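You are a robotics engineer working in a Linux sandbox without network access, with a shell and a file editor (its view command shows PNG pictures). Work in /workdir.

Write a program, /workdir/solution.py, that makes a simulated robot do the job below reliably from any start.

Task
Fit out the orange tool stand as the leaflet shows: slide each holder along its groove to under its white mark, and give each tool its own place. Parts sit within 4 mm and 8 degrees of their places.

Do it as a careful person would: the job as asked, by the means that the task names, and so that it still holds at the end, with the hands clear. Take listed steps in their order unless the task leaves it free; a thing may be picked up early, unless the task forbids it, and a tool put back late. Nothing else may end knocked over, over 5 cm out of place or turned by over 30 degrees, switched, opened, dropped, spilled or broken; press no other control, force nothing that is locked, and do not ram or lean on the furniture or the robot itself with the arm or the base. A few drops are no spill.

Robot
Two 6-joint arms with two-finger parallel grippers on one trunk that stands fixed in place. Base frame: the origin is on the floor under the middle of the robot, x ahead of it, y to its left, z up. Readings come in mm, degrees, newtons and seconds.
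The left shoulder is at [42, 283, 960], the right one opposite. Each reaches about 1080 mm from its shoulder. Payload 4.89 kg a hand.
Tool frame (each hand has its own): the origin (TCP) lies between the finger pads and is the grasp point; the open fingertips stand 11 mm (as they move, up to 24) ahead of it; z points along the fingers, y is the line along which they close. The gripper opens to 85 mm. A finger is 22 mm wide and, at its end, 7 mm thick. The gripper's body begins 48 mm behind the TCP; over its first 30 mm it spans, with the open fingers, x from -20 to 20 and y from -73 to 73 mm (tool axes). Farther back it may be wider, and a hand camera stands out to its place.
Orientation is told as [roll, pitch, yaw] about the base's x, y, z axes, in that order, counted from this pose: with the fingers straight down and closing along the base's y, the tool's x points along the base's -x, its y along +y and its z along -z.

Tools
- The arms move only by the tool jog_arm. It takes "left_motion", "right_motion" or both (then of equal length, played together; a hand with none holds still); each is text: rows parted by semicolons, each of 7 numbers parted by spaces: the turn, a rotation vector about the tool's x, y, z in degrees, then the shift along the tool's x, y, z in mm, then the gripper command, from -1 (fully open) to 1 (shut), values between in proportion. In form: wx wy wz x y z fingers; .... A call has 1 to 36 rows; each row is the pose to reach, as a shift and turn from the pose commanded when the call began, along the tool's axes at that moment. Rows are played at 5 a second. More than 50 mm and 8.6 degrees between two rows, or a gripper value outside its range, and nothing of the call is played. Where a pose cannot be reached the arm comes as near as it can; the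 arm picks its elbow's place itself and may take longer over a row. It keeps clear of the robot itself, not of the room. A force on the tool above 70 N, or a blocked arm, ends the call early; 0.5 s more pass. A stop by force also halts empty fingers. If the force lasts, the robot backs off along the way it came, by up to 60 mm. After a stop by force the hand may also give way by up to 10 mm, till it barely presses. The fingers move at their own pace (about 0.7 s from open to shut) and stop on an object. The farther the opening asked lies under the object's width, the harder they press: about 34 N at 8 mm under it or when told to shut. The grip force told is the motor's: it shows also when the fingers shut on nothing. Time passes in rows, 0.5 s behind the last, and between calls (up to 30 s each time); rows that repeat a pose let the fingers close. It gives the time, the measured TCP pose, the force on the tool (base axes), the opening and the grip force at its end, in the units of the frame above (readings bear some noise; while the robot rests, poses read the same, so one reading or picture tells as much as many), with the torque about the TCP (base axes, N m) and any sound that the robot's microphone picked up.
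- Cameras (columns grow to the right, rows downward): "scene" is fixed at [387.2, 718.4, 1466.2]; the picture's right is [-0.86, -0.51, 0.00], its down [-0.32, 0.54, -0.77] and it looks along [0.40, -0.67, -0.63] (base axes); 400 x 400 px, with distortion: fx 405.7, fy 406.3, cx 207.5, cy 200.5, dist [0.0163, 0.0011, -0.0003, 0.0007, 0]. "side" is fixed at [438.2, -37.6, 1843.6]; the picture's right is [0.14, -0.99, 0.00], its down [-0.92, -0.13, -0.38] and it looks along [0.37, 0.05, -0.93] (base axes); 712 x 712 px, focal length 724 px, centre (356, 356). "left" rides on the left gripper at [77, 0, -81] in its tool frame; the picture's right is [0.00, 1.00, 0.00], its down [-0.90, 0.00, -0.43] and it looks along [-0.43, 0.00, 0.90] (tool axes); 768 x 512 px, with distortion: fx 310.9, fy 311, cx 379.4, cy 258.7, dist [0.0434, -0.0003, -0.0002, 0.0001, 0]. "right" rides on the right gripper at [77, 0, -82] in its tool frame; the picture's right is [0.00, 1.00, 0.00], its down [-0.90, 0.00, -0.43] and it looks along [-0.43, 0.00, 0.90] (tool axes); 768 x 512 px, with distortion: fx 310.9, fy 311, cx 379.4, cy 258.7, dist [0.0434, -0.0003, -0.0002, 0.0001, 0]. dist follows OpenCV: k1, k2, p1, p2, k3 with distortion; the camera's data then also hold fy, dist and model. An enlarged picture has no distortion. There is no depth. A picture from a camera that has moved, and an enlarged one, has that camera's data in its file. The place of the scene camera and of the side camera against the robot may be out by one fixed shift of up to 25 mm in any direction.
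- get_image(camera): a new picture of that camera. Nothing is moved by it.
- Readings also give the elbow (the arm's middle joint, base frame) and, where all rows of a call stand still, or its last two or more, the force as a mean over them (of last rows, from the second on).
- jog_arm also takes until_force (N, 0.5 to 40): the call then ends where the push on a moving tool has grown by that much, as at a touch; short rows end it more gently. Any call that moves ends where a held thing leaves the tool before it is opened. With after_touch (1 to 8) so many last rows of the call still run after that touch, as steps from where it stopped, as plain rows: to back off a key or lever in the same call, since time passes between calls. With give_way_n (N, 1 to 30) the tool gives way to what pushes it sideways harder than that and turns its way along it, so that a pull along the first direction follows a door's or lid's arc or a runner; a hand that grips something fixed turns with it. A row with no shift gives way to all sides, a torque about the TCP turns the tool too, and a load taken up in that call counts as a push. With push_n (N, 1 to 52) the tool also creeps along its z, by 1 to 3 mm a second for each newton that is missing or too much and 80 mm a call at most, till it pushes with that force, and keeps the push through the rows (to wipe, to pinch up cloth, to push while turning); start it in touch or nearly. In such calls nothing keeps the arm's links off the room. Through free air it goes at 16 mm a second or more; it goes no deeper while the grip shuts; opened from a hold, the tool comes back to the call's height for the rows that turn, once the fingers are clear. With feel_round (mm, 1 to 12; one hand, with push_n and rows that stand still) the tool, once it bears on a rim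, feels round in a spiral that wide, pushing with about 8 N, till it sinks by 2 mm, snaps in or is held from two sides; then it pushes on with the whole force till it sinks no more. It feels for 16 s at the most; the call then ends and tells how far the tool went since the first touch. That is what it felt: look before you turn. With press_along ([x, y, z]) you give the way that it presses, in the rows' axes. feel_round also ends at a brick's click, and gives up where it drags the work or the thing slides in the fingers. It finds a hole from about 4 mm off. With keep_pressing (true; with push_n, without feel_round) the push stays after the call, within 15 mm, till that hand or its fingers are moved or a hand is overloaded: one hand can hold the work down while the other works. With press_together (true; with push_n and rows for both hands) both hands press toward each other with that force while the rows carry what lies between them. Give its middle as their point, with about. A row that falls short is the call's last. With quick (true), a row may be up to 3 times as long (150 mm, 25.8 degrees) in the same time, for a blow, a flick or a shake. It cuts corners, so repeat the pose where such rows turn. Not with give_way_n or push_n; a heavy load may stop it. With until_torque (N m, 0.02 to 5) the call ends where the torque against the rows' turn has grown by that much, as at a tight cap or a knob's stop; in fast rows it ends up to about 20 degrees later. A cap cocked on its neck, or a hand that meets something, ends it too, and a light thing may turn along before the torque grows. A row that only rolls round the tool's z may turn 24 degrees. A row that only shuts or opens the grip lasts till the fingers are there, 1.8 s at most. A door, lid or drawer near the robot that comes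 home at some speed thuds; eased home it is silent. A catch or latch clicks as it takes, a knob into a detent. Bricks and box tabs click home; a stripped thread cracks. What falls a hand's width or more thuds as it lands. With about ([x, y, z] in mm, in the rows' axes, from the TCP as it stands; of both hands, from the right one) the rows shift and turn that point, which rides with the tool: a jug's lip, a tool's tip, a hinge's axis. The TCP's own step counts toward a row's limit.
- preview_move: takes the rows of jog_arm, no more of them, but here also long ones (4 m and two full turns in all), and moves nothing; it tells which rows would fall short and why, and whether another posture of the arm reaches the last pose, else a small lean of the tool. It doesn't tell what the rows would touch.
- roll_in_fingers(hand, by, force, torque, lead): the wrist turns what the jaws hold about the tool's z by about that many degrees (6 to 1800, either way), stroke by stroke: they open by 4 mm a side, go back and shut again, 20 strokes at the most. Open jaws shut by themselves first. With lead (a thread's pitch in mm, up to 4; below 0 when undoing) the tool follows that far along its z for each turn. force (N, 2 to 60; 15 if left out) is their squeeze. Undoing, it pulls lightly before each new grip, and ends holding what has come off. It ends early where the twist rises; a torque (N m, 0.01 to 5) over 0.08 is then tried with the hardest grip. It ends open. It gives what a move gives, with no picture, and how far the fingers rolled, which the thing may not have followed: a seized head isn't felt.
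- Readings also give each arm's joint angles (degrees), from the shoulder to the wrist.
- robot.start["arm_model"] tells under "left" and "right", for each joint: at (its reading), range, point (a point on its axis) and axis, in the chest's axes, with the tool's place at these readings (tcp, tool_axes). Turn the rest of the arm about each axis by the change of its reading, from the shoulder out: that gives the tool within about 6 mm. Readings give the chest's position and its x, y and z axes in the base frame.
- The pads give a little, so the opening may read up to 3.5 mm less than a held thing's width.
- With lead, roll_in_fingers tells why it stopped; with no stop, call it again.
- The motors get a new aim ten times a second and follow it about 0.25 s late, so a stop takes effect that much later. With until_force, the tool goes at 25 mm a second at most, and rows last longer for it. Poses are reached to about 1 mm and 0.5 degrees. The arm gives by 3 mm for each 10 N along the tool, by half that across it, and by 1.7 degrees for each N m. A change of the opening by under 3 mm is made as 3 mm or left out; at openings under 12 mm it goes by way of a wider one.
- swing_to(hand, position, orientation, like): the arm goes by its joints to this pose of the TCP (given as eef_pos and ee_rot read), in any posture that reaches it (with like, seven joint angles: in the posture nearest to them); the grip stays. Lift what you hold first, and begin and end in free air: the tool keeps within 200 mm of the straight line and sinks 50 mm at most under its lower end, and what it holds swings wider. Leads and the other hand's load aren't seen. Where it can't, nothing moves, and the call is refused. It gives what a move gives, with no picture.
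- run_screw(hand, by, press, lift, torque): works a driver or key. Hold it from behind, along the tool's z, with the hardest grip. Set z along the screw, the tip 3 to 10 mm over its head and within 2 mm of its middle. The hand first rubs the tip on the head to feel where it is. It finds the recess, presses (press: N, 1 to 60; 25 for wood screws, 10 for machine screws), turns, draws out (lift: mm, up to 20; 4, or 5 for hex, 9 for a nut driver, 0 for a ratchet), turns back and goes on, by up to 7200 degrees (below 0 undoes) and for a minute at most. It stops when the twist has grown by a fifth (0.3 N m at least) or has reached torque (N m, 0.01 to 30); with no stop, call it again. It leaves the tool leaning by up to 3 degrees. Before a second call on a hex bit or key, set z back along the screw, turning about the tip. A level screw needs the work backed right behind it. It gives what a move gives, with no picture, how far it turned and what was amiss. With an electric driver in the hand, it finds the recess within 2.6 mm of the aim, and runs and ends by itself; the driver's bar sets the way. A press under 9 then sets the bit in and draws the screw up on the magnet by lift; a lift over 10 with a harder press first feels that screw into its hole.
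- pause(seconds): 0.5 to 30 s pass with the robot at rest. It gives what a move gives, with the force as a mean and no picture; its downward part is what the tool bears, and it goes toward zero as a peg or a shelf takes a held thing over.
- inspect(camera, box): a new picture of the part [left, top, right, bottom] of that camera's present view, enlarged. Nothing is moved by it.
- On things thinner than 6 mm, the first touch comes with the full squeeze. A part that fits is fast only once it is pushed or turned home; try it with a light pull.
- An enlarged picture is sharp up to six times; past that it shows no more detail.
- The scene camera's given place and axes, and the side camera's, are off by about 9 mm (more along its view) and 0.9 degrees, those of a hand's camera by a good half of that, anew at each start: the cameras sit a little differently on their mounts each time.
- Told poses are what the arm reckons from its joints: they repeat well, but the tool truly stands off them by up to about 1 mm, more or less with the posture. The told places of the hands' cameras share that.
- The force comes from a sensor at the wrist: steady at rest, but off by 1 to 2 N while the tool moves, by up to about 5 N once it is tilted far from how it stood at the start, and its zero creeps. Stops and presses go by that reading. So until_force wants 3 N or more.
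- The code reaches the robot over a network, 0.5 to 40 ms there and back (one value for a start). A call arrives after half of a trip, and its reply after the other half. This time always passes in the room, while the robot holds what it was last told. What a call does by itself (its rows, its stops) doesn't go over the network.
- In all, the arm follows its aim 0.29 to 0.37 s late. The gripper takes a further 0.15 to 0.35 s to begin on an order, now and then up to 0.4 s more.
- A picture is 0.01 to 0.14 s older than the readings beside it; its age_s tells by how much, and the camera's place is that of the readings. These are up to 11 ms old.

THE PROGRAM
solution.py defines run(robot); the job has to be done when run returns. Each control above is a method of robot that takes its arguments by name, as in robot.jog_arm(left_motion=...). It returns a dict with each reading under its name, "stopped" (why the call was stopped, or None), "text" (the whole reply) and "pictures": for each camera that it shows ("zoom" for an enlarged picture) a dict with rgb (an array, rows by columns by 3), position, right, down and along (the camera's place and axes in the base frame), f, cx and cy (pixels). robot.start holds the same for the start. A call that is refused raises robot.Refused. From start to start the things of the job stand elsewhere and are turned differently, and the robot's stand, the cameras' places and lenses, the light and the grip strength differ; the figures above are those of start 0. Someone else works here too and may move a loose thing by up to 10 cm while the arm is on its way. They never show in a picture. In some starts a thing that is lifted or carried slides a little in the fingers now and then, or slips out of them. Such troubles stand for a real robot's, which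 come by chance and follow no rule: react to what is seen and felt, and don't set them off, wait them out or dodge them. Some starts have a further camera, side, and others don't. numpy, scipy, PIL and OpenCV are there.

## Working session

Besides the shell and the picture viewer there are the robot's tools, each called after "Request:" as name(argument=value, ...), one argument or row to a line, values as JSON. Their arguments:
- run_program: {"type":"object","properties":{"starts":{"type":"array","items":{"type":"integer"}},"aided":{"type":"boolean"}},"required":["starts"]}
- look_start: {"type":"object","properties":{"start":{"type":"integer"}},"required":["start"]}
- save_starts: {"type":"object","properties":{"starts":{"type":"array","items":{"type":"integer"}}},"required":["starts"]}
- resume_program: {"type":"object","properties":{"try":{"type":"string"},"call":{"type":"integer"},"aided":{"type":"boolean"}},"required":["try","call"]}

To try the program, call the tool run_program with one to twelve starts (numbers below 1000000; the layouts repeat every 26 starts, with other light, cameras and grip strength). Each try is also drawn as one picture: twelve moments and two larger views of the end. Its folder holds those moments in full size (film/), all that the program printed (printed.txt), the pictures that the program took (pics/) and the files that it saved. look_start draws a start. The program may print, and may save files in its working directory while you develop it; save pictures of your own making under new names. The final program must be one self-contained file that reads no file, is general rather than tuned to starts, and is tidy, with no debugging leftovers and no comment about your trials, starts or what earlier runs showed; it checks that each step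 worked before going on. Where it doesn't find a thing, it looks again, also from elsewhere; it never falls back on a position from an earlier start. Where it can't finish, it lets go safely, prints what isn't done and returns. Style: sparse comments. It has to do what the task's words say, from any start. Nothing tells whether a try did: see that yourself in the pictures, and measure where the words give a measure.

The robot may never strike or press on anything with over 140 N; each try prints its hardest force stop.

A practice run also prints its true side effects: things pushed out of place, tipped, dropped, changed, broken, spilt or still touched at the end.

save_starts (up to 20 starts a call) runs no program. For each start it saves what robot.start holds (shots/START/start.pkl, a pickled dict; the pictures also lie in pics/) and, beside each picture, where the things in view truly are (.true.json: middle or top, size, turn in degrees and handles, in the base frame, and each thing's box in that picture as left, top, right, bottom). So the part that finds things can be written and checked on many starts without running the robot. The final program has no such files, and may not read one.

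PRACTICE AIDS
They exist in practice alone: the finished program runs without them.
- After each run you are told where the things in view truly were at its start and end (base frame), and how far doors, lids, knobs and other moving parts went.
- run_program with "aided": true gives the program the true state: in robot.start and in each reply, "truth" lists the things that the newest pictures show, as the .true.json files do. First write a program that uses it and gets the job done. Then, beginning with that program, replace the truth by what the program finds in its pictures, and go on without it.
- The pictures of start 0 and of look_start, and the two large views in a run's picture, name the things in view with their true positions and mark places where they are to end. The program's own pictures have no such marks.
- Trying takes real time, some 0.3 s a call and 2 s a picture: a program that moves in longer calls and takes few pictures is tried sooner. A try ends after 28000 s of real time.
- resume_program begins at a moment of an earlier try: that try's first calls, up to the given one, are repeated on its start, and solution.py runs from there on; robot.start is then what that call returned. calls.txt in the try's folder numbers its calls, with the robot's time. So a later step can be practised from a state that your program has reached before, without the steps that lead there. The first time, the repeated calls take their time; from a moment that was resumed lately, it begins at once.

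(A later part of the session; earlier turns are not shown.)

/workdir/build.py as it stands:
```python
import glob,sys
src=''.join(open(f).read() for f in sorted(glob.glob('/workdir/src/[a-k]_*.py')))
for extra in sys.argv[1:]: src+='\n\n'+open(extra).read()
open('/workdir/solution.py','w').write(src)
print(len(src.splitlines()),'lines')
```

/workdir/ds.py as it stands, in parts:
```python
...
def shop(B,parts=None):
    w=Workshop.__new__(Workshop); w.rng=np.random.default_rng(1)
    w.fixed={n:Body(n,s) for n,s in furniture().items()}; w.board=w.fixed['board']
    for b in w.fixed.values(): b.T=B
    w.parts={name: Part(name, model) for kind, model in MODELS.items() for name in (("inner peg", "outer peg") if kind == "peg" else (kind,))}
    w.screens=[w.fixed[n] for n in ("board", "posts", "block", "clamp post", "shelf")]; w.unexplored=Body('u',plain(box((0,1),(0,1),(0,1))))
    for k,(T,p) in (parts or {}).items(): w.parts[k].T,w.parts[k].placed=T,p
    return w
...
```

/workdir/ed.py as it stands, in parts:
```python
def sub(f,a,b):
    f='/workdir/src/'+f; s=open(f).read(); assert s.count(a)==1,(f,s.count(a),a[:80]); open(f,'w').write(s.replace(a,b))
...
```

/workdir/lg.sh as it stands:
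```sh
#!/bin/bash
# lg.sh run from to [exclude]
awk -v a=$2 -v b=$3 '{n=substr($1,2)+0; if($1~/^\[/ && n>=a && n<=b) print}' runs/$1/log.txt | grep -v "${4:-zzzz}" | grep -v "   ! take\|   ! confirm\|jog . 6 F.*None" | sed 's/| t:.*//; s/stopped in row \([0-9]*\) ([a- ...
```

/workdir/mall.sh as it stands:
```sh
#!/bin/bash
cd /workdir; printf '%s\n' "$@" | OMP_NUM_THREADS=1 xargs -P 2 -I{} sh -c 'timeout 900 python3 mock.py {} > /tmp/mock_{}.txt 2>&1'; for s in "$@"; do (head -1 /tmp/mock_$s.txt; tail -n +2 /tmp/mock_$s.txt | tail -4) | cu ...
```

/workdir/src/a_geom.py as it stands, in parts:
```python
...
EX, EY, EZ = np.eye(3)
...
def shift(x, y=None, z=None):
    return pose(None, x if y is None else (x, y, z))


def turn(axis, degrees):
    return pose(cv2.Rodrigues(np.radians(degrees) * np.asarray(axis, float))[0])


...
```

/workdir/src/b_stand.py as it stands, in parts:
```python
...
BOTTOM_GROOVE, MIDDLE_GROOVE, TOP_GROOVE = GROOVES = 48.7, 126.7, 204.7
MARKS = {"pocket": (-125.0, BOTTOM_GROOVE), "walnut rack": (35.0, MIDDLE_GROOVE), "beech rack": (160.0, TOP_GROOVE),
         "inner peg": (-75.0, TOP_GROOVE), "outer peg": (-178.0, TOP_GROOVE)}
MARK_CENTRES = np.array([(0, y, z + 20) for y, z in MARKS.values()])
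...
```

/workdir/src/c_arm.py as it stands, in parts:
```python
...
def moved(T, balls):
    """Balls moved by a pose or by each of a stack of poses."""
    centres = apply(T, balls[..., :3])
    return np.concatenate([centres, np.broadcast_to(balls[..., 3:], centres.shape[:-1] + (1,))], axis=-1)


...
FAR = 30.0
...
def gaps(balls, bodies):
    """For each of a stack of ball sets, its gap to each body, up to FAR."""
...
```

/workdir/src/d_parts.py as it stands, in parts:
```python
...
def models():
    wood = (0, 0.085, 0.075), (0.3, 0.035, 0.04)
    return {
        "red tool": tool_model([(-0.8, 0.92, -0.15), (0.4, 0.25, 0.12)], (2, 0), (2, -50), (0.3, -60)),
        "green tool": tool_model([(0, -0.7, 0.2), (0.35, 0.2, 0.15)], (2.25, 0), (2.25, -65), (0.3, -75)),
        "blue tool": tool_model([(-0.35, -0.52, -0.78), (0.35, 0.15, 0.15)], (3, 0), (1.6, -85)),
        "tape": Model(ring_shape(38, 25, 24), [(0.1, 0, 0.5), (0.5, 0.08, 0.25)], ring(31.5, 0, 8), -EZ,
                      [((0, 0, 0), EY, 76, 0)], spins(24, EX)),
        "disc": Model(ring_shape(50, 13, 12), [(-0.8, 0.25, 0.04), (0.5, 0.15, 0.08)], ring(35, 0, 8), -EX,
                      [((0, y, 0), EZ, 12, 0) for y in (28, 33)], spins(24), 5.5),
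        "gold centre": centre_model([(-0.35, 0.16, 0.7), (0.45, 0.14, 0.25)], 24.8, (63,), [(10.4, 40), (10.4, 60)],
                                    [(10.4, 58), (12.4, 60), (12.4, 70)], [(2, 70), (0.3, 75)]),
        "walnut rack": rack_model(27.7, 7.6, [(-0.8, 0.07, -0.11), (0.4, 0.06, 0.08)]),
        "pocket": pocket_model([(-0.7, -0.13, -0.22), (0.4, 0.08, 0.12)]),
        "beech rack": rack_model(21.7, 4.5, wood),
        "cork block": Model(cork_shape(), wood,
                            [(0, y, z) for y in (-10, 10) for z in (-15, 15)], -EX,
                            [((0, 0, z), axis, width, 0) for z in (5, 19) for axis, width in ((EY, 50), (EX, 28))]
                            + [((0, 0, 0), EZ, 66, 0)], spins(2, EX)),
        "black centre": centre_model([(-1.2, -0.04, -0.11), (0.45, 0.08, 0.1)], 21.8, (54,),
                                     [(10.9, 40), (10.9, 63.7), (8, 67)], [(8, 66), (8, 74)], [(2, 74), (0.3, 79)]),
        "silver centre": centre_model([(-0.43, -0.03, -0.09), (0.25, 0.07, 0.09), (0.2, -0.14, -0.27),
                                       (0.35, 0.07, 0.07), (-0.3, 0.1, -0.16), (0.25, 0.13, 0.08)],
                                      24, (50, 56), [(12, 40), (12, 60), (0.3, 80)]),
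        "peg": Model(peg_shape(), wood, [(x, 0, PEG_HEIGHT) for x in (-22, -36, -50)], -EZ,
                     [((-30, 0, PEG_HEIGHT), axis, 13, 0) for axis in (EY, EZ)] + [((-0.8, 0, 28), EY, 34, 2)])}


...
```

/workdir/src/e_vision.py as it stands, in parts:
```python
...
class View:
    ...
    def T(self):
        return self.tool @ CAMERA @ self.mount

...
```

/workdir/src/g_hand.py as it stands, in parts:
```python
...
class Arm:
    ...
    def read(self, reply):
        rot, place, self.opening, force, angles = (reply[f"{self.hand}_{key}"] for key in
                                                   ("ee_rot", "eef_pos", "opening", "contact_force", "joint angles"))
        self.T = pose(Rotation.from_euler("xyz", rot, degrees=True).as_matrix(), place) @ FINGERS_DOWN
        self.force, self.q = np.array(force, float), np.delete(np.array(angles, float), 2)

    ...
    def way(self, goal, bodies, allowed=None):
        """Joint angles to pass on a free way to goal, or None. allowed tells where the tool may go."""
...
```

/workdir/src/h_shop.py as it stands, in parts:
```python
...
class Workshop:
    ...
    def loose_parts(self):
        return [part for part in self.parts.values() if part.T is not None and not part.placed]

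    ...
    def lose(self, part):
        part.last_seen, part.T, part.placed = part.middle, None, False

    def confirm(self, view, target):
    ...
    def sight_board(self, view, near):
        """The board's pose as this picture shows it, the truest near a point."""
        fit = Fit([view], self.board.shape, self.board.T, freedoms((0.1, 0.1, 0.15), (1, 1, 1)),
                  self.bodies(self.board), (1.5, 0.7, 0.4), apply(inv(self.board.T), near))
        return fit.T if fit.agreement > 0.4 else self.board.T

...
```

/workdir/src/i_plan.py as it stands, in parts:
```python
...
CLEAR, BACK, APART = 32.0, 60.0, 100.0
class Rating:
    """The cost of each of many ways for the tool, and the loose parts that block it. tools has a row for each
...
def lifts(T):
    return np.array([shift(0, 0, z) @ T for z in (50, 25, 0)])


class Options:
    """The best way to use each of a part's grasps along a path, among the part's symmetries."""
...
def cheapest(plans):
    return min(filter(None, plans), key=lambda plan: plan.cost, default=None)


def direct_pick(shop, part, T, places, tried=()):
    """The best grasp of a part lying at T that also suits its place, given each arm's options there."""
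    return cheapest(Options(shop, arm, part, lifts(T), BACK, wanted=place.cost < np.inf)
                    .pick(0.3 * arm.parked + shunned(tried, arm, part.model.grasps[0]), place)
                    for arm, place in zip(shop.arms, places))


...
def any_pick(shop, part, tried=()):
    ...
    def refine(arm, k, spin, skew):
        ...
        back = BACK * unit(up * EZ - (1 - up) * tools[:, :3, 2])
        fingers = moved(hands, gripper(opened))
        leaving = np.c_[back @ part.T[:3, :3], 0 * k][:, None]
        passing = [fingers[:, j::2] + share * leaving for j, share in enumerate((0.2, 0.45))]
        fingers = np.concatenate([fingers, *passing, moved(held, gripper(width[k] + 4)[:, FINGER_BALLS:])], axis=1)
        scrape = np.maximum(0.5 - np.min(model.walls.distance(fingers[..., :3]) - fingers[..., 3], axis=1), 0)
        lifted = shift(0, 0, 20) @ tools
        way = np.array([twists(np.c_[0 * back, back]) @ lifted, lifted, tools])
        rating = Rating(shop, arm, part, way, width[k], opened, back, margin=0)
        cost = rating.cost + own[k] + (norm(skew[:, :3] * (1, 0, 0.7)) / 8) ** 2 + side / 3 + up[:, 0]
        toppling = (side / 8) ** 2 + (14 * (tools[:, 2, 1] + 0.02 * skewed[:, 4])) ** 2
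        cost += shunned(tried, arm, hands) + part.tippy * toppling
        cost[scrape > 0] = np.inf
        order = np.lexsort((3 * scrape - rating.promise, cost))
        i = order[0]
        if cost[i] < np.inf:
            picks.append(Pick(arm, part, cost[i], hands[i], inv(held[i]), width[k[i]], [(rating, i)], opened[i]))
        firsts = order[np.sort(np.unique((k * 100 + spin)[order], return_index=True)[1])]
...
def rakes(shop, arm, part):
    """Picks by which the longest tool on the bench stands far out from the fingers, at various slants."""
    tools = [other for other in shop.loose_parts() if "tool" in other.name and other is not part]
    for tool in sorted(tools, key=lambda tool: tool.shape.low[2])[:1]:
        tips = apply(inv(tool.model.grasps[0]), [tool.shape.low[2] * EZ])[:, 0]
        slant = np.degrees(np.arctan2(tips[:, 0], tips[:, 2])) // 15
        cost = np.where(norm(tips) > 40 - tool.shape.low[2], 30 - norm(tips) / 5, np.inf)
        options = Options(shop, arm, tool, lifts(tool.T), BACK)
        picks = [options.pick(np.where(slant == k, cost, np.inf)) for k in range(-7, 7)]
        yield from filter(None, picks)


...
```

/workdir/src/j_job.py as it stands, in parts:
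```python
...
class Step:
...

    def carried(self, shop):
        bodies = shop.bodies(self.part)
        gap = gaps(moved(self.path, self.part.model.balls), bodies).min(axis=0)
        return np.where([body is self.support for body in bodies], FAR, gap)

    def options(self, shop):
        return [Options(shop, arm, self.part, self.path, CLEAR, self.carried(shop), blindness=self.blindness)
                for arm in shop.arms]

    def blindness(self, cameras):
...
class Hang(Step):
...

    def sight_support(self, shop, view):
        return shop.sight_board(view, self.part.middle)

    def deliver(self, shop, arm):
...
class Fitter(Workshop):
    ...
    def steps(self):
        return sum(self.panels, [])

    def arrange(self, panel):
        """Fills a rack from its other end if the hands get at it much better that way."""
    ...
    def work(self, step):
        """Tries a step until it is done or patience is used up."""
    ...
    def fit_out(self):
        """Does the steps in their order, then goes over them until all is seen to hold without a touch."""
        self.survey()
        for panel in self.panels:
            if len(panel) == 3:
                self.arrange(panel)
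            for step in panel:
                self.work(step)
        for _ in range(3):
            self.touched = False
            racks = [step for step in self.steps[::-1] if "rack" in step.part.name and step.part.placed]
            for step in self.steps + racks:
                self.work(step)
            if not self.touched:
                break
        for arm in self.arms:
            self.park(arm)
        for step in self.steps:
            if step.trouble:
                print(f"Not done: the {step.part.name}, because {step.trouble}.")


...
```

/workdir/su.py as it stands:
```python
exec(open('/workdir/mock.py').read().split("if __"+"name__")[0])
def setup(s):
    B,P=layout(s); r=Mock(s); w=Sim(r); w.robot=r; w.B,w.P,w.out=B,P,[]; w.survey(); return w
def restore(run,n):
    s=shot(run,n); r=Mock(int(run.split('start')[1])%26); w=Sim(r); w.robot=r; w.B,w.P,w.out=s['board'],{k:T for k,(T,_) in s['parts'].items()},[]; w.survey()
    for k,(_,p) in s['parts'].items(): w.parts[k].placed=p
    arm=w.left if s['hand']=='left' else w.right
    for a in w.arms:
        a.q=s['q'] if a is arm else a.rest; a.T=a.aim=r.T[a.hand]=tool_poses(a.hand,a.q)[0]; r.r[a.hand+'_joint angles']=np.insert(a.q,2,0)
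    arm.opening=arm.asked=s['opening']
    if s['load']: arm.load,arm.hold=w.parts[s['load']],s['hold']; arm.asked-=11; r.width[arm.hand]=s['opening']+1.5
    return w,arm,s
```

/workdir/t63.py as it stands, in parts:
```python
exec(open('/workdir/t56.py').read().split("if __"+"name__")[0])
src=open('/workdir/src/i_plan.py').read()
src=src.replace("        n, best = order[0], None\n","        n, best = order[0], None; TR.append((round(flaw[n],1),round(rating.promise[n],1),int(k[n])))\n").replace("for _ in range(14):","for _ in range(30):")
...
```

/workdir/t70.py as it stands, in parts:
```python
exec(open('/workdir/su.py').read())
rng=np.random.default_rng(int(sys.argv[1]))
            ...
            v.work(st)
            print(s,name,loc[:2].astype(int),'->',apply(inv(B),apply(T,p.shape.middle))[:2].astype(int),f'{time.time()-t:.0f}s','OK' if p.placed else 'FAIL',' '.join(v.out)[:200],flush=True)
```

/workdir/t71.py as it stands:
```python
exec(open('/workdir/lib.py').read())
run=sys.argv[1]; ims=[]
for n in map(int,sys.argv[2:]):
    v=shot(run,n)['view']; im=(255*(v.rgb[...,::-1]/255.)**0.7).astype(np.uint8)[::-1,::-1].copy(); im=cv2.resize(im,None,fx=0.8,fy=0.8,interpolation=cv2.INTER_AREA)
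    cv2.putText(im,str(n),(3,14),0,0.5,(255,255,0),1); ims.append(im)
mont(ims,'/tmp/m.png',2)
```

```bash
cd /workdir; cat > /tmp/e.py <<'EOF'
from ed import *
sub('i_plan.py', '''def direct_pick(shop, part, T, places, tried=()):
    """The best grasp of a part lying at T that also suits its place, given each arm's options there."""
    return cheapest(Options(shop, arm, part, lifts(T), BACK, wanted=place.cost < np.inf)
''', '''def overhead(shop, part, T, shifts):
    """The gaps to the placed parts that a part comes closer to on ways from T. shifts has a row for each station."""
    bodies, balls = shop.bodies(part), moved(T, part.model.balls[::1 + len(part.model.balls) // 40])
    gap = np.min([gaps(balls + np.c_[row, 0 * row[:, 0]][:, None], bodies) for row in shifts], axis=0)
    placed = np.array([isinstance(body, Part) and body.placed for body in bodies])
    return np.where(placed & (gap < gaps(balls[None], bodies) - 4), gap, FAR)


def lifting(shop, arm, part, T, wanted=True):
    """The options for taking a part straight up from T."""
    return Options(shop, arm, part, lifts(T), BACK, overhead(shop, part, T, np.linspace([12 * EZ], [50 * EZ], 4)), wanted)


def direct_pick(shop, part, T, places, tried=()):
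    """The best grasp of a part lying at T that also suits its place, given each arm's options there."""
    return cheapest(lifting(shop, arm, part, T, place.cost < np.inf)
''')
sub('i_plan.py', '''        rating = Rating(shop, arm, part, way, width[k], opened, back, margin=0)
''', '''        carried = overhead(shop, part, part.T, 20 * EZ + np.linspace(0, back, 4))
        rating = Rating(shop, arm, part, way, width[k], opened, back, carried, margin=0)
''')
sub('i_plan.py', "options = Options(shop, arm, tool, lifts(tool.T), BACK)", "options = lifting(shop, arm, tool, tool.T)")
sub('i_plan.py', '''    return Options(shop, arm, part, lifts(T), BACK, overhead(shop, part, T, np.linspace([12 * EZ], [50 * EZ], 4)), wanted)
''', '''    carried = overhead(shop, part, T, np.linspace([12 * EZ], [50 * EZ], 4))
    return Options(shop, arm, part, lifts(T), BACK, carried, wanted)
''')
sub('j_job.py', '''    def sight_support(self, shop, view):
        return shop.sight_board(view, self.part.middle)
''', '''    def carried(self, shop):
        """Loose parts that could not be lifted from under the holder's place count as in its way."""
        bodies, below = shop.bodies(self.part), np.array([shift(0, 0, -z) @ self.goal for z in (20, 40, 60)])
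        gap = gaps(moved(below, self.part.model.balls), bodies).min(axis=0)
        return np.minimum(super().carried(shop), np.where([body in shop.loose_parts() for body in bodies], gap, FAR))

    def sight_support(self, shop, view):
        return shop.sight_board(view, self.part.middle)
''')
sub('h_shop.py', '''        part.last_seen, part.T, part.placed = part.middle, None, False
''', '''        for lost in [part, *part.contents]:
            lost.last_seen, lost.T, lost.placed = lost.middle, None, False
''')
sub('j_job.py', '''        for panel in self.panels:
            if len(panel) == 3:
                self.arrange(panel)
            for step in panel:
                self.work(step)
''', '''        for holders, tenants in zip(self.panels[::2], self.panels[1::2]):
            if len(tenants) == 3:
                self.arrange(tenants)
            for step in 3 * (holders + tenants):
                if step.trouble or not step.part.placed:
                    self.work(step)
''')
EOF
PYTHONPATH=. python3 /tmp/e.py; pkill -f t70.py; grep -c OK /tmp/t70.txt; grep -v " OK " /tmp/t70.txt | cut -c1-260; mkdir -p /tmp/old; cp /tmp/mock_*.txt /tmp/old/; time W=500 ./mall.sh 21 0 2 3 4 6 7 8 9 10 11 12
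```

```text
84
21 82s sim534 calls255 cork:r1 >[-215 -215] pocket:r3 cork:r2 silver:l4 >[-216 -197] walnut:l4 push silver:l1 black:r5 gold:r3 beech:l10 >[-210  344] beech:l2 push blue:l2 green:l3 red:l3 inner:r4 outer:r4 tape:r2 disc:r2 push  LEFT []
0 68s sim512 calls253 cork:r1 >[-210  -83] outer:r3 >[  32 -392] pocket:r3 cork:r2 walnut:l2 push gold:l2 black:l5 silver:l4 beech:l1 >[-206  339] beech:l2 push blue:l2 green:l4 red:l4 inner:r5 outer:r4 tape:r2 disc:r2 push  LEFT []
2 72s sim517 calls251 black:l1 >[ 83 394] inner:l3 >[-222  -73] pocket:r0 >[-228 -231] pocket:l4 cork:l2 walnut:l2 push gold:l2 black:l5 silver:l4 beech:l2 push blue:l2 green:l3 red:l3 inner:l4 outer:l4 tape:l2 disc:r3 push  LEFT []
3 46s sim450 calls222 pocket:r3 >[-218 -257] pocket:r4 cork:r3 walnut:l2 push gold:l2 black:l5 silver:l4 beech:l3 push blue:l2 green:l3 red:l3 inner:r5 outer:r5 tape:r2 disc:r2 push  LEFT []
4 53s sim485 calls239 cork:r1 >[-226 -205] pocket:r3 >[-202 -126] pocket:r3 cork:r2 walnut:l2 push gold:l2 black:l5 silver:l4 beech:l2 push blue:l3 green:l4 red:l4 inner:r6 outer:l4 tape:l2 disc:r3 push  LEFT []
6 68s sim482 calls236 tape:r1 >[-228 -397] pocket:r4 cork:r2 walnut:r1 >[-183 -264] walnut:l2 push gold:l2 black:l5 silver:l6 beech:l2 push blue:l2 green:l4 red:l3 inner:r5 outer:r4 tape:r2 disc:r2 push  LEFT []
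7 65s sim487 calls241 cork:r1 >[  80 -393] pocket:r3 cork:r2 black:l1 >[ 77 417] walnut:l2 push gold:l2 black:l5 silver:l4 beech:l2 push blue:l3 green:l4 red:l3 inner:l4 outer:l4 tape:l2 disc:r3 push  LEFT []
8 79s sim527 calls256 cork:r1 >[-219 -372] pocket:r3 >[-196 -244] pocket:r3 cork:r2 walnut:l2 push gold:l2 black:l7 >[-225 -262] black:l5 silver:l4 beech:l2 push blue:l2 green:l3 red:l8 f inner:r4 outer:r4 tape:r2 disc:r2 push  LEFT []
9 81s sim539 calls255 cork:r1 >[-224  -36] pocket:r3 cork:r2 inner:l3 >[-207 -208] walnut:l3 push gold:l2 black:l5 silver:l17 >[-222  225] silver:l4 beech:l4 push blue:l5 green:l3 red:l3 inner:r5 outer:r4 tape:r2 disc:r2 push  LEFT []
10 61s sim489 calls238 cork:r1 >[-221  234] pocket:r3 cork:r2 walnut:l4 >[-201 -147] walnut:l2 push gold:l2 black:l5 silver:l4 beech:l2 push blue:l4 green:l3 red:l3 inner:r4 outer:r4 tape:r2 disc:r2 push  LEFT []
11 106s sim567 calls270 cork:r1 >[-215  -60] outer:r3 >[  92 -354] pocket:r4 cork:r2 walnut:l3 push gold:r5 >[-189  -56] gold:r2 black:r5 silver:r4 beech:l2 >[-180  373] beech:l2 push blue:l2 green:l3 red:l3 inner:r4 outer:r4 tape:r2 disc:r2 push  LEFT []
12 56s sim485 calls238 cork:r1 >[-203 -395] pocket:r1 >[-223 -112] pocket:r3 cork:r2 walnut:l2 push gold:l2 black:l5 silver:l4 beech:l2 push blue:l2 green:l4 red:l4 inner:r5 outer:r5 tape:r2 disc:r3 push  LEFT []
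real	7m19.766s
user	13m35.066s
sys	0m16.512s
```

```bash
cd /workdir; cat > t72.py <<'EOF'
exec(open('/workdir/su.py').read())
for name,loc in (('silver centre',(-12,-1)),('gold centre',(-30,60)),('beech rack',(-45,30)),('inner peg',(-20,20))):
    w=setup(21); p=w.parts[name]; st=w.step_of[p]
    for e in w.steps[:w.steps.index(st)]: e.part.T,e.part.placed=e.goal,True
    for n in ('blue tool','red tool','silver centre'):
        if not w.parts[n].placed and n!=name: w.parts[n].T=None
    R=p.model.rests[0] if 'centre' in name or 'peg' in name else turn(EZ,0)@p.model.rests[0]
    p.T=w.B@shift(*loc,0)@R; t=time.time(); w.out=[]
    print(name, gaps(moved(p.T,p.model.balls)[None],w.bodies(p,w.fixed['bench'])).min())
    w.work(st); print(name,f'{time.time()-t:.0f}s',p.placed,' '.join(w.out),flush=True)
EOF
(OMP_NUM_THREADS=1 timeout 550 python3 t72.py > /tmp/t72.txt 2>&1 &) ; time W=500 timeout 570 ./mall.sh 13 14 16 17 19 20 22 23; cat /tmp/t72.txt
```

```text
13 76s sim498 calls246 cork:r1 >[-215 -393] pocket:r3 >[-217 -299] pocket:r3 cork:r2 walnut:l3 push gold:l3 black:l5 silver:l4 beech:l1 H:r15 f blue:r2 green:l4 red:l5 inner:r5 outer:r5 tape:r2 disc:r4 push  LEFT []
14 77s sim442 calls224 cork:r1 >[-222 -170] pocket:r4 cork:r2 walnut:l2 push gold:l2 black:l5 silver:l6 beech:l2 push blue:l2 green:l3 red:l3 inner:r5 outer:r5 tape:r2 disc:r2 push  LEFT []
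16 92s sim510 calls254 inner:l3 >[-182  -57] pocket:r0 >[-225 -144] pocket:r4 cork:r2 walnut:l2 push gold:l2 black:l5 silver:l4 beech:l1 >[-202  273] beech:l2 push blue:l2 green:l4 red:l4 inner:l4 outer:l4 tape:l2 disc:r3 push  LEFT []
17 127s sim572 calls279 pocket:r1 >[-191  -89] pocket:r4 cork:r2 silver:l1 >[-226  -76] inner:r3 >[-214 -175] walnut:l2 push gold:l2 black:l5 silver:l4 beech:l1 >[-198  277] beech:l2 push blue:l3 green:l3 red:l3 inner:r4 outer:r3 >[-197  274] outer:r4 tape:r2 disc:r2 push  LEFT []
19 102s sim496 calls242 cork:r1 >[ 111 -397] pocket:l0 >[-190 -235] pocket:r4 cork:r2 walnut:l2 push gold:l2 black:l5 silver:l4 beech:l2 push blue:l2 green:l3 red:l3 inner:r5 outer:r4 tape:r2 disc:r2 push  LEFT []
20 118s sim471 calls240 cork:r1 >[-217 -246] pocket:r18 >[ 111 -381] pocket:r3 cork:r2 walnut:l2 push gold:l2 black:l5 silver:l4 beech:l2 push blue:l2 green:l4 red:l3 inner:l5 outer:l4 tape:l2 disc:r3 push  LEFT []
22 118s sim511 calls249 tape:r1 >[-211 -394] pocket:r4 cork:r2 black:l1 >[106 403] walnut:l2 push gold:l2 black:l5 silver:l4 beech:l2 >[-192  313] beech:l2 push blue:l2 green:l3 red:l3 inner:r4 outer:r4 tape:r2 disc:r2 push  LEFT []
23 68s sim462 calls228 cork:r1 >[  20 -396] pocket:r4 cork:r2 walnut:l2 push gold:l2 black:l5 silver:l4 beech:l2 push blue:l9 f green:l4 red:l4 inner:r5 outer:r5 tape:r2 disc:r3 push  LEFT []
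silver centre -1.1103748037727836
silver centre 237s True ~silver[-22 -44] silver:r7 >[-226  357] silver:r4
real	6m36.607s
user	8m38.237s
sys	0m10.206s
```

```bash
cd /workdir; pkill -f t72.py; cat /tmp/t72.txt; ./lg.sh 041_start141 360 390 "   find\|look" | cut -c1-150; echo; ./lg.sh 041_start137 395 425 "   find\|look" | cut -c1-150; echo; ./lg.sh 042_start132 355 378 "   find\|look" | cut -c1-150
```

```text
silver centre -1.1103748037727836
silver centre 237s True ~silver[-22 -44] silver:r7 >[-226  357] silver:r4
[361 board [-0.47 0.35 0.3 ] 0.72/785
[361 holder inner peg -0.9 1 0.81 best 0.81/161
[361 check inner peg [-0. -0.93 0. ] [0.93 0. ] 0.81/161
[361 DO outer peg
[361 take outer peg right cost 3.9 w 13 z [0.09 -0.01 -1. ] x [-0.99 0.1 -0.1 ]
[363 confirm outer peg [-0.04 -0.1 0.34 0.28 0.96 0.15] 0.78
[370 grasped right 12.9 [-0.2 0. -1.1]
[370 held 12.9 [-0.2 0. -1.1]
[370 bring
[371 at z [-0.05 -0. -1. ] x [-1. -0. 0.05]
[372 hold [-0.25 -0.19 -0.08 0.4 -0.11 -0.4 ] 2 0.79 best 0.79/88
[372 board [-0.9 0.55 0.55] 0.73/397
[373 jog r 6 F [0.3 0.3 0.2] op 2.3 stop 5: the held thing left the tool; the comma 
[373 ! arrived the outer peg left the fingers
[375 board [-0.9 0.43 -0.01] 0.74/673
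[375 holder outer peg None 14 0.10 best 0.41/211
[377 board [-0.94 0.79 -0.25] 0.76/499
[377 holder outer peg None 14 0.18 best 0.38/234
[379 board [-0.82 0.72 -0.63] 0.80/271
[379 holder outer peg None 14 0.02 best 0.30/238
[379 ! check the outer peg is not on the stand
[379 ! do the outer peg is not on the stand
[379 DO outer peg
[379 seek outer peg
[389 found outer peg [806.43 -134.25 772.57] [-66.29 55.57 83.05 -68.77 -103.01 0.86]
[389 take outer peg right cost 3.2 w 13 z [0.46 0.28 -0.85] x [-0.87 -0.05 -0.49]

[397 board [-0.34 -0.39 0.11] 0.71/274
[397 holder beech rack 1.1 1 0.87 best 0.87/130
[397 check red tool [-1.35 1.15 1.38] [2.25 1.79] 0.76/92
[397 DO inner peg
[397 take inner peg left cost 3.8 w 13 z [0.77 0.02 -0.64] x [0.64 0.02 0.77]
[400 confirm inner peg [0. -0.16 -0.15 0.06 0.21 -0.13] 0.84
[407 grasped left 12.8 [-2.6 -1. -2.5]
[407 held 12.8 [-2.6 -1. -2.5]
[407 bring
[408 at z [0.67 0.01 -0.74] x [0.74 0. 0.67]
[409 hold [-0.18 0.24 0.15 0.2 -0.17 -0.69] 2 0.83 best 0.83/163
[409 board [-0.42 0.77 -0.25] 0.69/574
[410 jog l 6 F [-1.4 0. -1.6] op 2.7 stop 5: the held thing left the tool; the comman 
[410 ! arrived the inner peg left the fingers
[412 board [-0.95 0.51 0.08] 0.64/543
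[412 holder inner peg None 14 0.11 best 0.43/193
[414 board [-0.66 0.89 -0.34] 0.79/585
[414 holder inner peg None 14 0.20 best 0.38/241
[416 board [-0.2 0.25 -0.66] 0.78/502
[416 holder inner peg None 14 0.01 best 0.34/241
[416 ! check the inner peg is not on the stand
[416 ! do the inner peg is not on the stand
[416 DO inner peg
[416 seek inner peg
[424 found inner peg [659.71 -176.89 752.39] [-21.51 -108.59 105.29 -228.8 -190.95 16.85]
[424 take inner peg right cost 20.5 w 13 z [0.34 -0.2 -0.92] x [-0.8 0.46 -0.39]

[359 grasped right 12.8 [-0.7 0.2 -0.4]
[359 held 12.8 [-0.7 0.2 -0.4]
[359 bring
[360 jog r None F [0.4 0.3 0.1] op 1.9 stop 11: the held thing left the tool; the comm 
[360 ! arrived the outer peg left the fingers
[360 ! bring the outer peg left the fingers
[360 ! do the outer peg left the fingers
[360 DO outer peg
[360 seek outer peg
[376 found outer peg [730.14 22.15 753.03] [30.02 -103.56 -99.67 -153.21 -113.96 15.78]
[376 take outer peg right cost 20.0 w 13 z [0.17 0.14 -0.98] x [-0.75 -0.62 -0.22]
[378 confirm outer peg [0.47 0.31 0.52 -0.54 0.68 0.26] 0.79
```

```bash
cd /workdir; ./lg.sh 042_start153 160 245 "   find\|look" | cut -c1-150; echo;  ./lg.sh 041_start137 195 235 "   find\|look" | cut -c1-150
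```

```text
[162 jog l 3 F [0.3 0.6 -2. ] op 21.6 None 
[163 jog l 5 F [0.1 0.2 -1.3] op 21.6 None 
[164 jog l 3 F [0.6 0.3 -0.4] op 21.6 stop 6
[164 let_go black centre [-28.01 36.05 77.88]
[168 board [-0.91 0.08 0.16] 0.76/530
[168 holder walnut rack 0.9 1 0.76 best 0.76/176
[168 check black centre [0.53 -0.21 -0.02] [0.57 0.53] 0.70/84
[168 DO silver centre
[168 take green tool right cost 11.3 w 24.6 z [0.79 0.19 -0.59] x [-0.59 -0.04 -0.8 ]
[171 confirm green tool [-0.01 0.03 -0.03 -0.07 -0.54 -0.74] 0.69
[178 ! grasp the fingers missed the green tool
[178 ! do the fingers missed the green tool
[178 DO silver centre
[180 board [-0.41 0.17 -0.11] 0.71/416
[180 holder walnut rack 0.5 1 0.85 best 0.85/167
[180 check walnut rack [0. 0.47 0. ] [0.47 0. ] 0.85/167
[180 seek green tool
[188 found green tool [772.84 198.88 750.72] [70.47 -66.48 -67.78 -156.19 148.97 10.94]
[188 nudge green tool [70.47 -66.48 -67.78 -156.19 148.97 10.94]
[188 stroke left cost -1.6 way [-36. -9. 0.] tip [-150. 166. 20.]->[-283. 131. 20.] z [0.66 -0.53 -0.53] rake None ['silver centre']
[188 stroke right cost -3.8 way [-38. -20. 0.] tip [-123. 170. 13.]->[-186. 137. 13.] z [0.48 0.09 -0.87] rake None ['silver centre']
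[191 jog r 4 F [-1.3 0.7 0.6] op 0.0 None 
[192 jog r 7 F [-0.2 0.1 0.5] op 0.0 None 
[194 seek green tool
[202 found green tool [726.43 179.17 749.86] [56.63 -85.08 -88.18 -202.58 129.52 10.09]
[202 take green tool right cost 2.7 w 24.6 z [0.64 -0.28 -0.72] x [0.66 -0.28 0.7 ]
[204 confirm green tool [0.26 0.36 0.24 -0.59 -0.55 -0.94] 0.74
[211 grasped right 25.2 [-1.2 0.1 0.3]
[211 held 25.2 [-1.2 0.1 0.3]
[212 hold [-0.78 3.23 0.3 -3.28 -0.21 2.59] 2 0.77 best 0.77/142
[212 set_down
[215 hold [0.13 -3.37 0.45 2.98 0.18 -1.43] 2 0.80 best 0.81/137
[216 jog r 5 F [-0.6 0. 2. ] op 24.9 None 
[217 jog r 3 F [-0.9 0.2 1.9] op 24.9 stop 9
[217 let_go green tool [-190.3 319.04 13.79]
[219 put green tool [738.35 369.43 750.43] [89.99 1.79 1.79 -190.03 319.06 10.65]
[219 take silver centre left cost 4.8 w 24.0 z [0.69 -0.1 -0.72] x [-0.69 0.23 -0.69]
[222 ! do the silver centre is gone
[222 DO silver centre
[224 board [-0.14 0.13 0.23] 0.75/525
[224 holder walnut rack 0.9 1 0.77 best 0.77/179
[224 check walnut rack [0. 0.89 0. ] [0.89 0. ] 0.77/179
[224 seek silver centre
[240 found silver centre [778.23 350.35 752.22] [18.41 -90.17 -44.88 -111.95 288.73 11.69]
[240 take green tool left cost 1.7 w 24.6 z [0. -0. -1.] x [-0.16 0.99 -0. ]
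[243 ! do the green tool has moved
[243 DO silver centre
[245 board [-0.5 0.08 0.64] 0.72/503
[245 holder walnut rack 0.7 1 0.74 best 0.74/174
[245 check walnut rack [0. 0.68 0. ] [0.68 0. ] 0.74/174
[245 take green tool left cost 2.9 w 24.6 z [-0.03 0.25 -0.97] x [0.15 -0.96 -0.25]

[197 grasped left 21.6 [-2. -0.9 -1.4]
[197 held 21.6 [-2. -0.9 -1.4]
[197 bring
[198 at z [0.52 -0.5 -0.69] x [0.48 -0.5 0.72]
[199 hold [0.48 -0.31 0.38 1.38 0.16 -1.6 ] 2 0.83 best 0.83/81
[199 board [-0.91 -0.15 0.18] 0.66/638
[199 holder walnut rack None 14 0.62 best 0.84/62
[199 board [-0.91 -0.15 0.18] 0.66/638
[202 jog l 3 F [-2. -1. -0.8] op 21.6 stop 6
[204 hold [-0.16 -0.04 -0.16 0.02 -0.01 -0.05] 2 0.85 best 0.85/78
[204 board [-0.71 -0.07 0.49] 0.68/629
[204 holder walnut rack 1.0 1 0.74 best 0.74/83
[207 jog l 3 F [-1.7 -0.9 -0.8] op 21.6 stop 5
[209 hold [0.1 -0.04 0.06 -0.07 0.02 0.09] 2 0.85 best 0.85/81
[209 board [-0.9 -0.16 0.23] 0.67/629
[209 holder walnut rack 1.0 1 0.74 best 0.74/86
[212 jog l 3 F [-2. -1.1 -0.6] op 21.6 stop 5
[214 hold [0.06 0.03 0.01 -0.05 -0.02 0.09] 2 0.84 best 0.84/81
[214 board [-0.9 -0.12 0.15] 0.67/630
[214 holder walnut rack 1.1 1 0.77 best 0.77/85
[217 jog l 3 F [-1.3 -1.2 -0.8] op 21.6 stop 6
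[219 hold [0.09 -0.1 0.05 0.11 0.03 -0.14] 2 0.86 best 0.86/76
[219 board [-0.7 -0.17 0.24] 0.67/634
[219 holder walnut rack 0.7 1 0.76 best 0.76/87
[222 jog l 3 F [-1.8 -1.1 -0.8] op 21.6 stop 6
[224 hold [0.02 0.13 -0.02 -0.11 -0.01 0.15] 2 0.84 best 0.84/81
[224 board [-0.84 0.05 0.11] 0.68/621
[224 holder walnut rack 0.8 1 0.77 best 0.77/86
[227 jog l 3 F [-2. -1.4 -0.8] op 21.6 stop 6
[229 hold [-0. -0.12 -0.05 0.05 0.03 -0.04] 2 0.85 best 0.85/81
[229 board [-0.6 0.06 0.54] 0.67/630
[229 holder walnut rack 0.2 1 0.73 best 0.73/84
[232 jog l 3 F [-1.4 -0.8 -0.9] op 21.6 stop 6
[233 ! do the black centre does not go in
[234 hold [0.03 -0.04 -0. -0.06 -0.01 0.08] 2 0.85 best 0.85/79
[234 set_down
```

```bash
cd /workdir; for f in runs/03[5-9]*/log.txt runs/04*/log.txt; do grep -A1 -H "held thing left" $f | tr '\n' ' ' | sed 's/ -- /\n/g' | sed 's/runs\///; s/\/log.txt:\[[0-9]* t[0-9]* c[0-9]*\]//; s/F \[[^]]*\]//; s/: the held.*! arrived//; s/  */ /g'; echo; done | grep . ; grep "look" runs/041_start137/log.txt | awk '{n=substr($1,2)+0; if(n>=185&&n<=260) print $1,$5,$6}' | tr '\n' ';'
```

```text
035_start11 jog l None op 8.3 stopped in row 4 (left hand) the silver centre left the fingers 
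038_start15 jog l None op 0.0 stopped in row 1 (left hand): the held thing left the tool; the comman runs/038_start15/log.txt-[445 t1022 c179] ! grasp the fingers missed the blue tool 
038_start23 jog l None op 10.5 stopped in row 8 (left hand) the black centre left the fingers 
039_start5 jog l None op 13.3 stopped in row 1 (left hand): the held thing left the tool; the comman runs/039_start5/log.txt-[245 t738 c239] ! grasp the fingers missed the silver centre
039_start5 jog l None op 12.7 stopped in row 25 (left hand) the silver centre left the fingers 
040_start104 jog r None op 64.8 stopped in row 10 (right hand) the tape left the fingers 
040_start105 jog l None op 23.5 stopped in row 1 (left hand) the blue tool left the fingers 
040_start122 jog l None op 13.6 stopped in row 3 (left hand) the green tool left the fingers
040_start122 jog l None op 11.6 stopped in row 1 (left hand): the held thing left the tool; the comman runs/040_start122/log.txt-[365 t904 c191] ! grasp the fingers missed the green tool
040_start122 jog l None op 10.4 stopped in row 1 (left hand): the held thing left the tool; the comman runs/040_start122/log.txt-[384 t945 c201] ! grasp the fingers missed the green tool 
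041_start137 jog l 6 op 2.7 stopped in row 5 (left hand) the inner peg left the fingers
041_start137 jog l None op 65.1 stopped in row 7 (left hand) the tape left the fingers 
041_start141 jog r 6 op 2.3 stopped in row 5 (right hand) the outer peg left the fingers 
041_start142 jog l None op 12.7 stopped in row 4 (left hand) the silver centre left the fingers
041_start142 jog l None op 2.5 stopped in row 3 (left hand) the silver centre left the fingers 
041_start155 jog r None op 58.9 stopped in row 14 (right hand) the beech rack left the fingers
041_start155 jog r None op 32.9 stopped in row 3 (right hand) the beech rack left the fingers
041_start155 jog r None op 28.3 stopped in row 3 (right hand) the beech rack left the fingers
041_start155 jog r None op 26.9 stopped in row 3 (right hand) the beech rack left the fingers 
042_start130 jog l None op 13.1 stopped in row 10 (left hand) the silver centre left the fingers 
042_start132 jog r None op 1.9 stopped in row 11 (right hand) the outer peg left the fingers 
042_start152 jog r None op 0.0 stopped in row 4 (right hand) the disc left the fingers 
042_start170 jog l None op 11.2 stopped in row 4 (left hand) the black centre left the fingers 
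[190 45 l;[199 46 l;[204 47 l;[209 48 l;[214 49 l;[219 50 l;[224 51 l;[229 52 l;[234 53 l;[236 54 l;[242 55 l;[251 56 l;[259 57 l;
```

```bash
cd /workdir; python3 t71.py 041_start137 45 46 47 57; ./lg.sh 041_start137 183 198 "   find\|look" | cut -c1-150; ./lg.sh 041_start137 240 270 "   find\|look" | cut -c1-150
```

```text
[183 hold [-0.03 -0.01 0.01 -0.03 -0.1 0.14] 2 0.89 best 0.89/91
[184 jog r 5 F [0.6 0.6 -0.6] op 13.7 None 
[185 jog r 3 F [1. 0.6 1. ] op 13.7 stop 14
[185 let_go black centre [-189.32 -398.45 1.6 ]
[187 put black centre [689.57 -348.53 778.66] [0. 0. 73.1 -189.25 -398.37 0. ]
[187 take black centre left cost 5.0 w 21.8 z [-0.02 -0.71 -0.71] x [-0.02 -0.71 0.71]
[190 confirm black centre [0.09 0.15 0.22 0.37 0.26 -0.05] 0.79
[197 grasped left 21.6 [-2. -0.9 -1.4]
[197 held 21.6 [-2. -0.9 -1.4]
[197 bring
[198 at z [0.52 -0.5 -0.69] x [0.48 -0.5 0.72]
[240 put black centre [737.3 431.04 778.65] [0. 0. 16.63 -140.71 381.14 0. ]
[240 DO black centre
[242 board [-0.21 0.25 0.29] 0.73/533
[242 holder walnut rack -11.9 14 0.58 best 0.80/199
[242 check walnut rack [0. -11.9 -0. ] [11.9 0. ] 0.45/197
[242 push walnut rack [2. 0. 0.]
[247 jog l 12 F [-8.5 -2.4 -2.8] op 0.0 None 
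[249 pushed [0. 0. 0.]
[251 board [-0.67 0.11 0.23] 0.80/644
[251 holder walnut rack -11.8 1 0.85 best 0.85/193
[251 check walnut rack [-0. -11.8 -0. ] [11.8 0. ] 0.85/193
[251 push walnut rack [-0.02 14.8 -0. ]
[251 push walnut rack [-0.02 14.8 -0. ]
[255 jog l 12 F [-3.1 -4.6 -2.1] op 0.0 None 
[257 pushed [-0.02 14.54 -0. ]
[257 pushed [-0.02 14.54 -0. ]
[259 board [-0.93 0.18 0.18] 0.74/573
[259 holder walnut rack 0.8 1 0.76 best 0.76/132
[259 check walnut rack [-0. 0.82 -0. ] [0.82 0. ] 0.76/132
[259 take black centre left cost 4.7 w 21.8 z [0.68 0.2 -0.71] x [-0.68 -0.2 -0.71]
[261 confirm black centre [-0.01 0.48 -0.59 1.08 0.17 -0.01] 0.86
[268 grasped left 22.1 [-1. -0.3 -4. ]
[268 held 22.1 [-1. -0.3 -4. ]
[268 bring
[269 at z [0.52 -0.49 -0.7 ] x [-0.49 0.5 -0.72]
[270 hold [0.06 1.58 -0.3 -0.91 0.06 0.49] 2 0.83 best 0.83/112
[270 board [-0.72 -0.12 0.4 ] 0.66/429
[270 holder walnut rack 0.6 1 0.70 best 0.70/207
```

View /tmp/m.png

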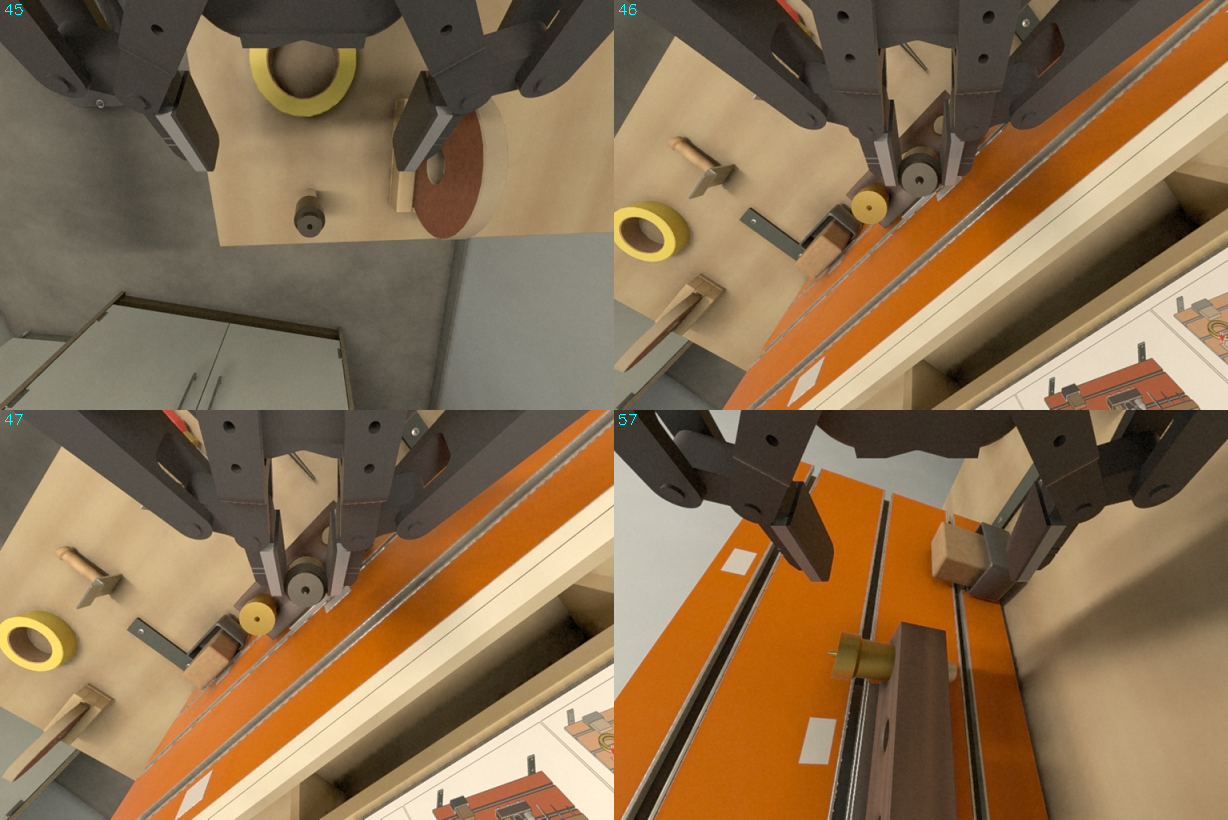

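```bash
cd /workdir; time W=600 timeout 560 ./mall.sh 25 24 18; python3 build.py dev_log.py; awk 'length>120' src/*.py
```

```text
25 135s sim585 calls277 cork:l1 >[-226 -219] pocket:l3 cork:l2 walnut:r2 H:l36 H:r15 f blue:r2 >[-151  289] ~gold[120 363] gold:r4 black:r5 silver:r4 beech:r5 H:l38 H:r16 f red:r3 green:r4 blue:r4 inner:l4 outer:l4 tape:r6 disc:r2 push  LEFT []
24 225s sim595 calls274 pocket:r5 cork:r4 blue:r2 >[-186  181] ~walnut[ 42 323] walnut:r6 H:l39 H:r16 f gold:r19 >[ 108 -389] gold:r2 black:r5 silver:r4 beech:r1 H:l35 H:r14 red:r2 green:r4 blue:r4 inner:r5 outer:r4 tape:r2 disc:r2 push  LEFT []
18 105s sim555 calls268 cork:r1 >[-222 -228] pocket:l5 cork:r2 walnut:l1 H:r36 H:l15 f gold:l3 black:l1 >[-161 -268] black:l5 silver:l4 beech:l1 H:r33 H:l13 blue:l2 green:l4 red:l4 inner:l4 outer:l4 tape:l2 disc:l2 push  LEFT []
2677 lines
real	4m1.802s
user	7m31.182s
sys	0m9.369s
```

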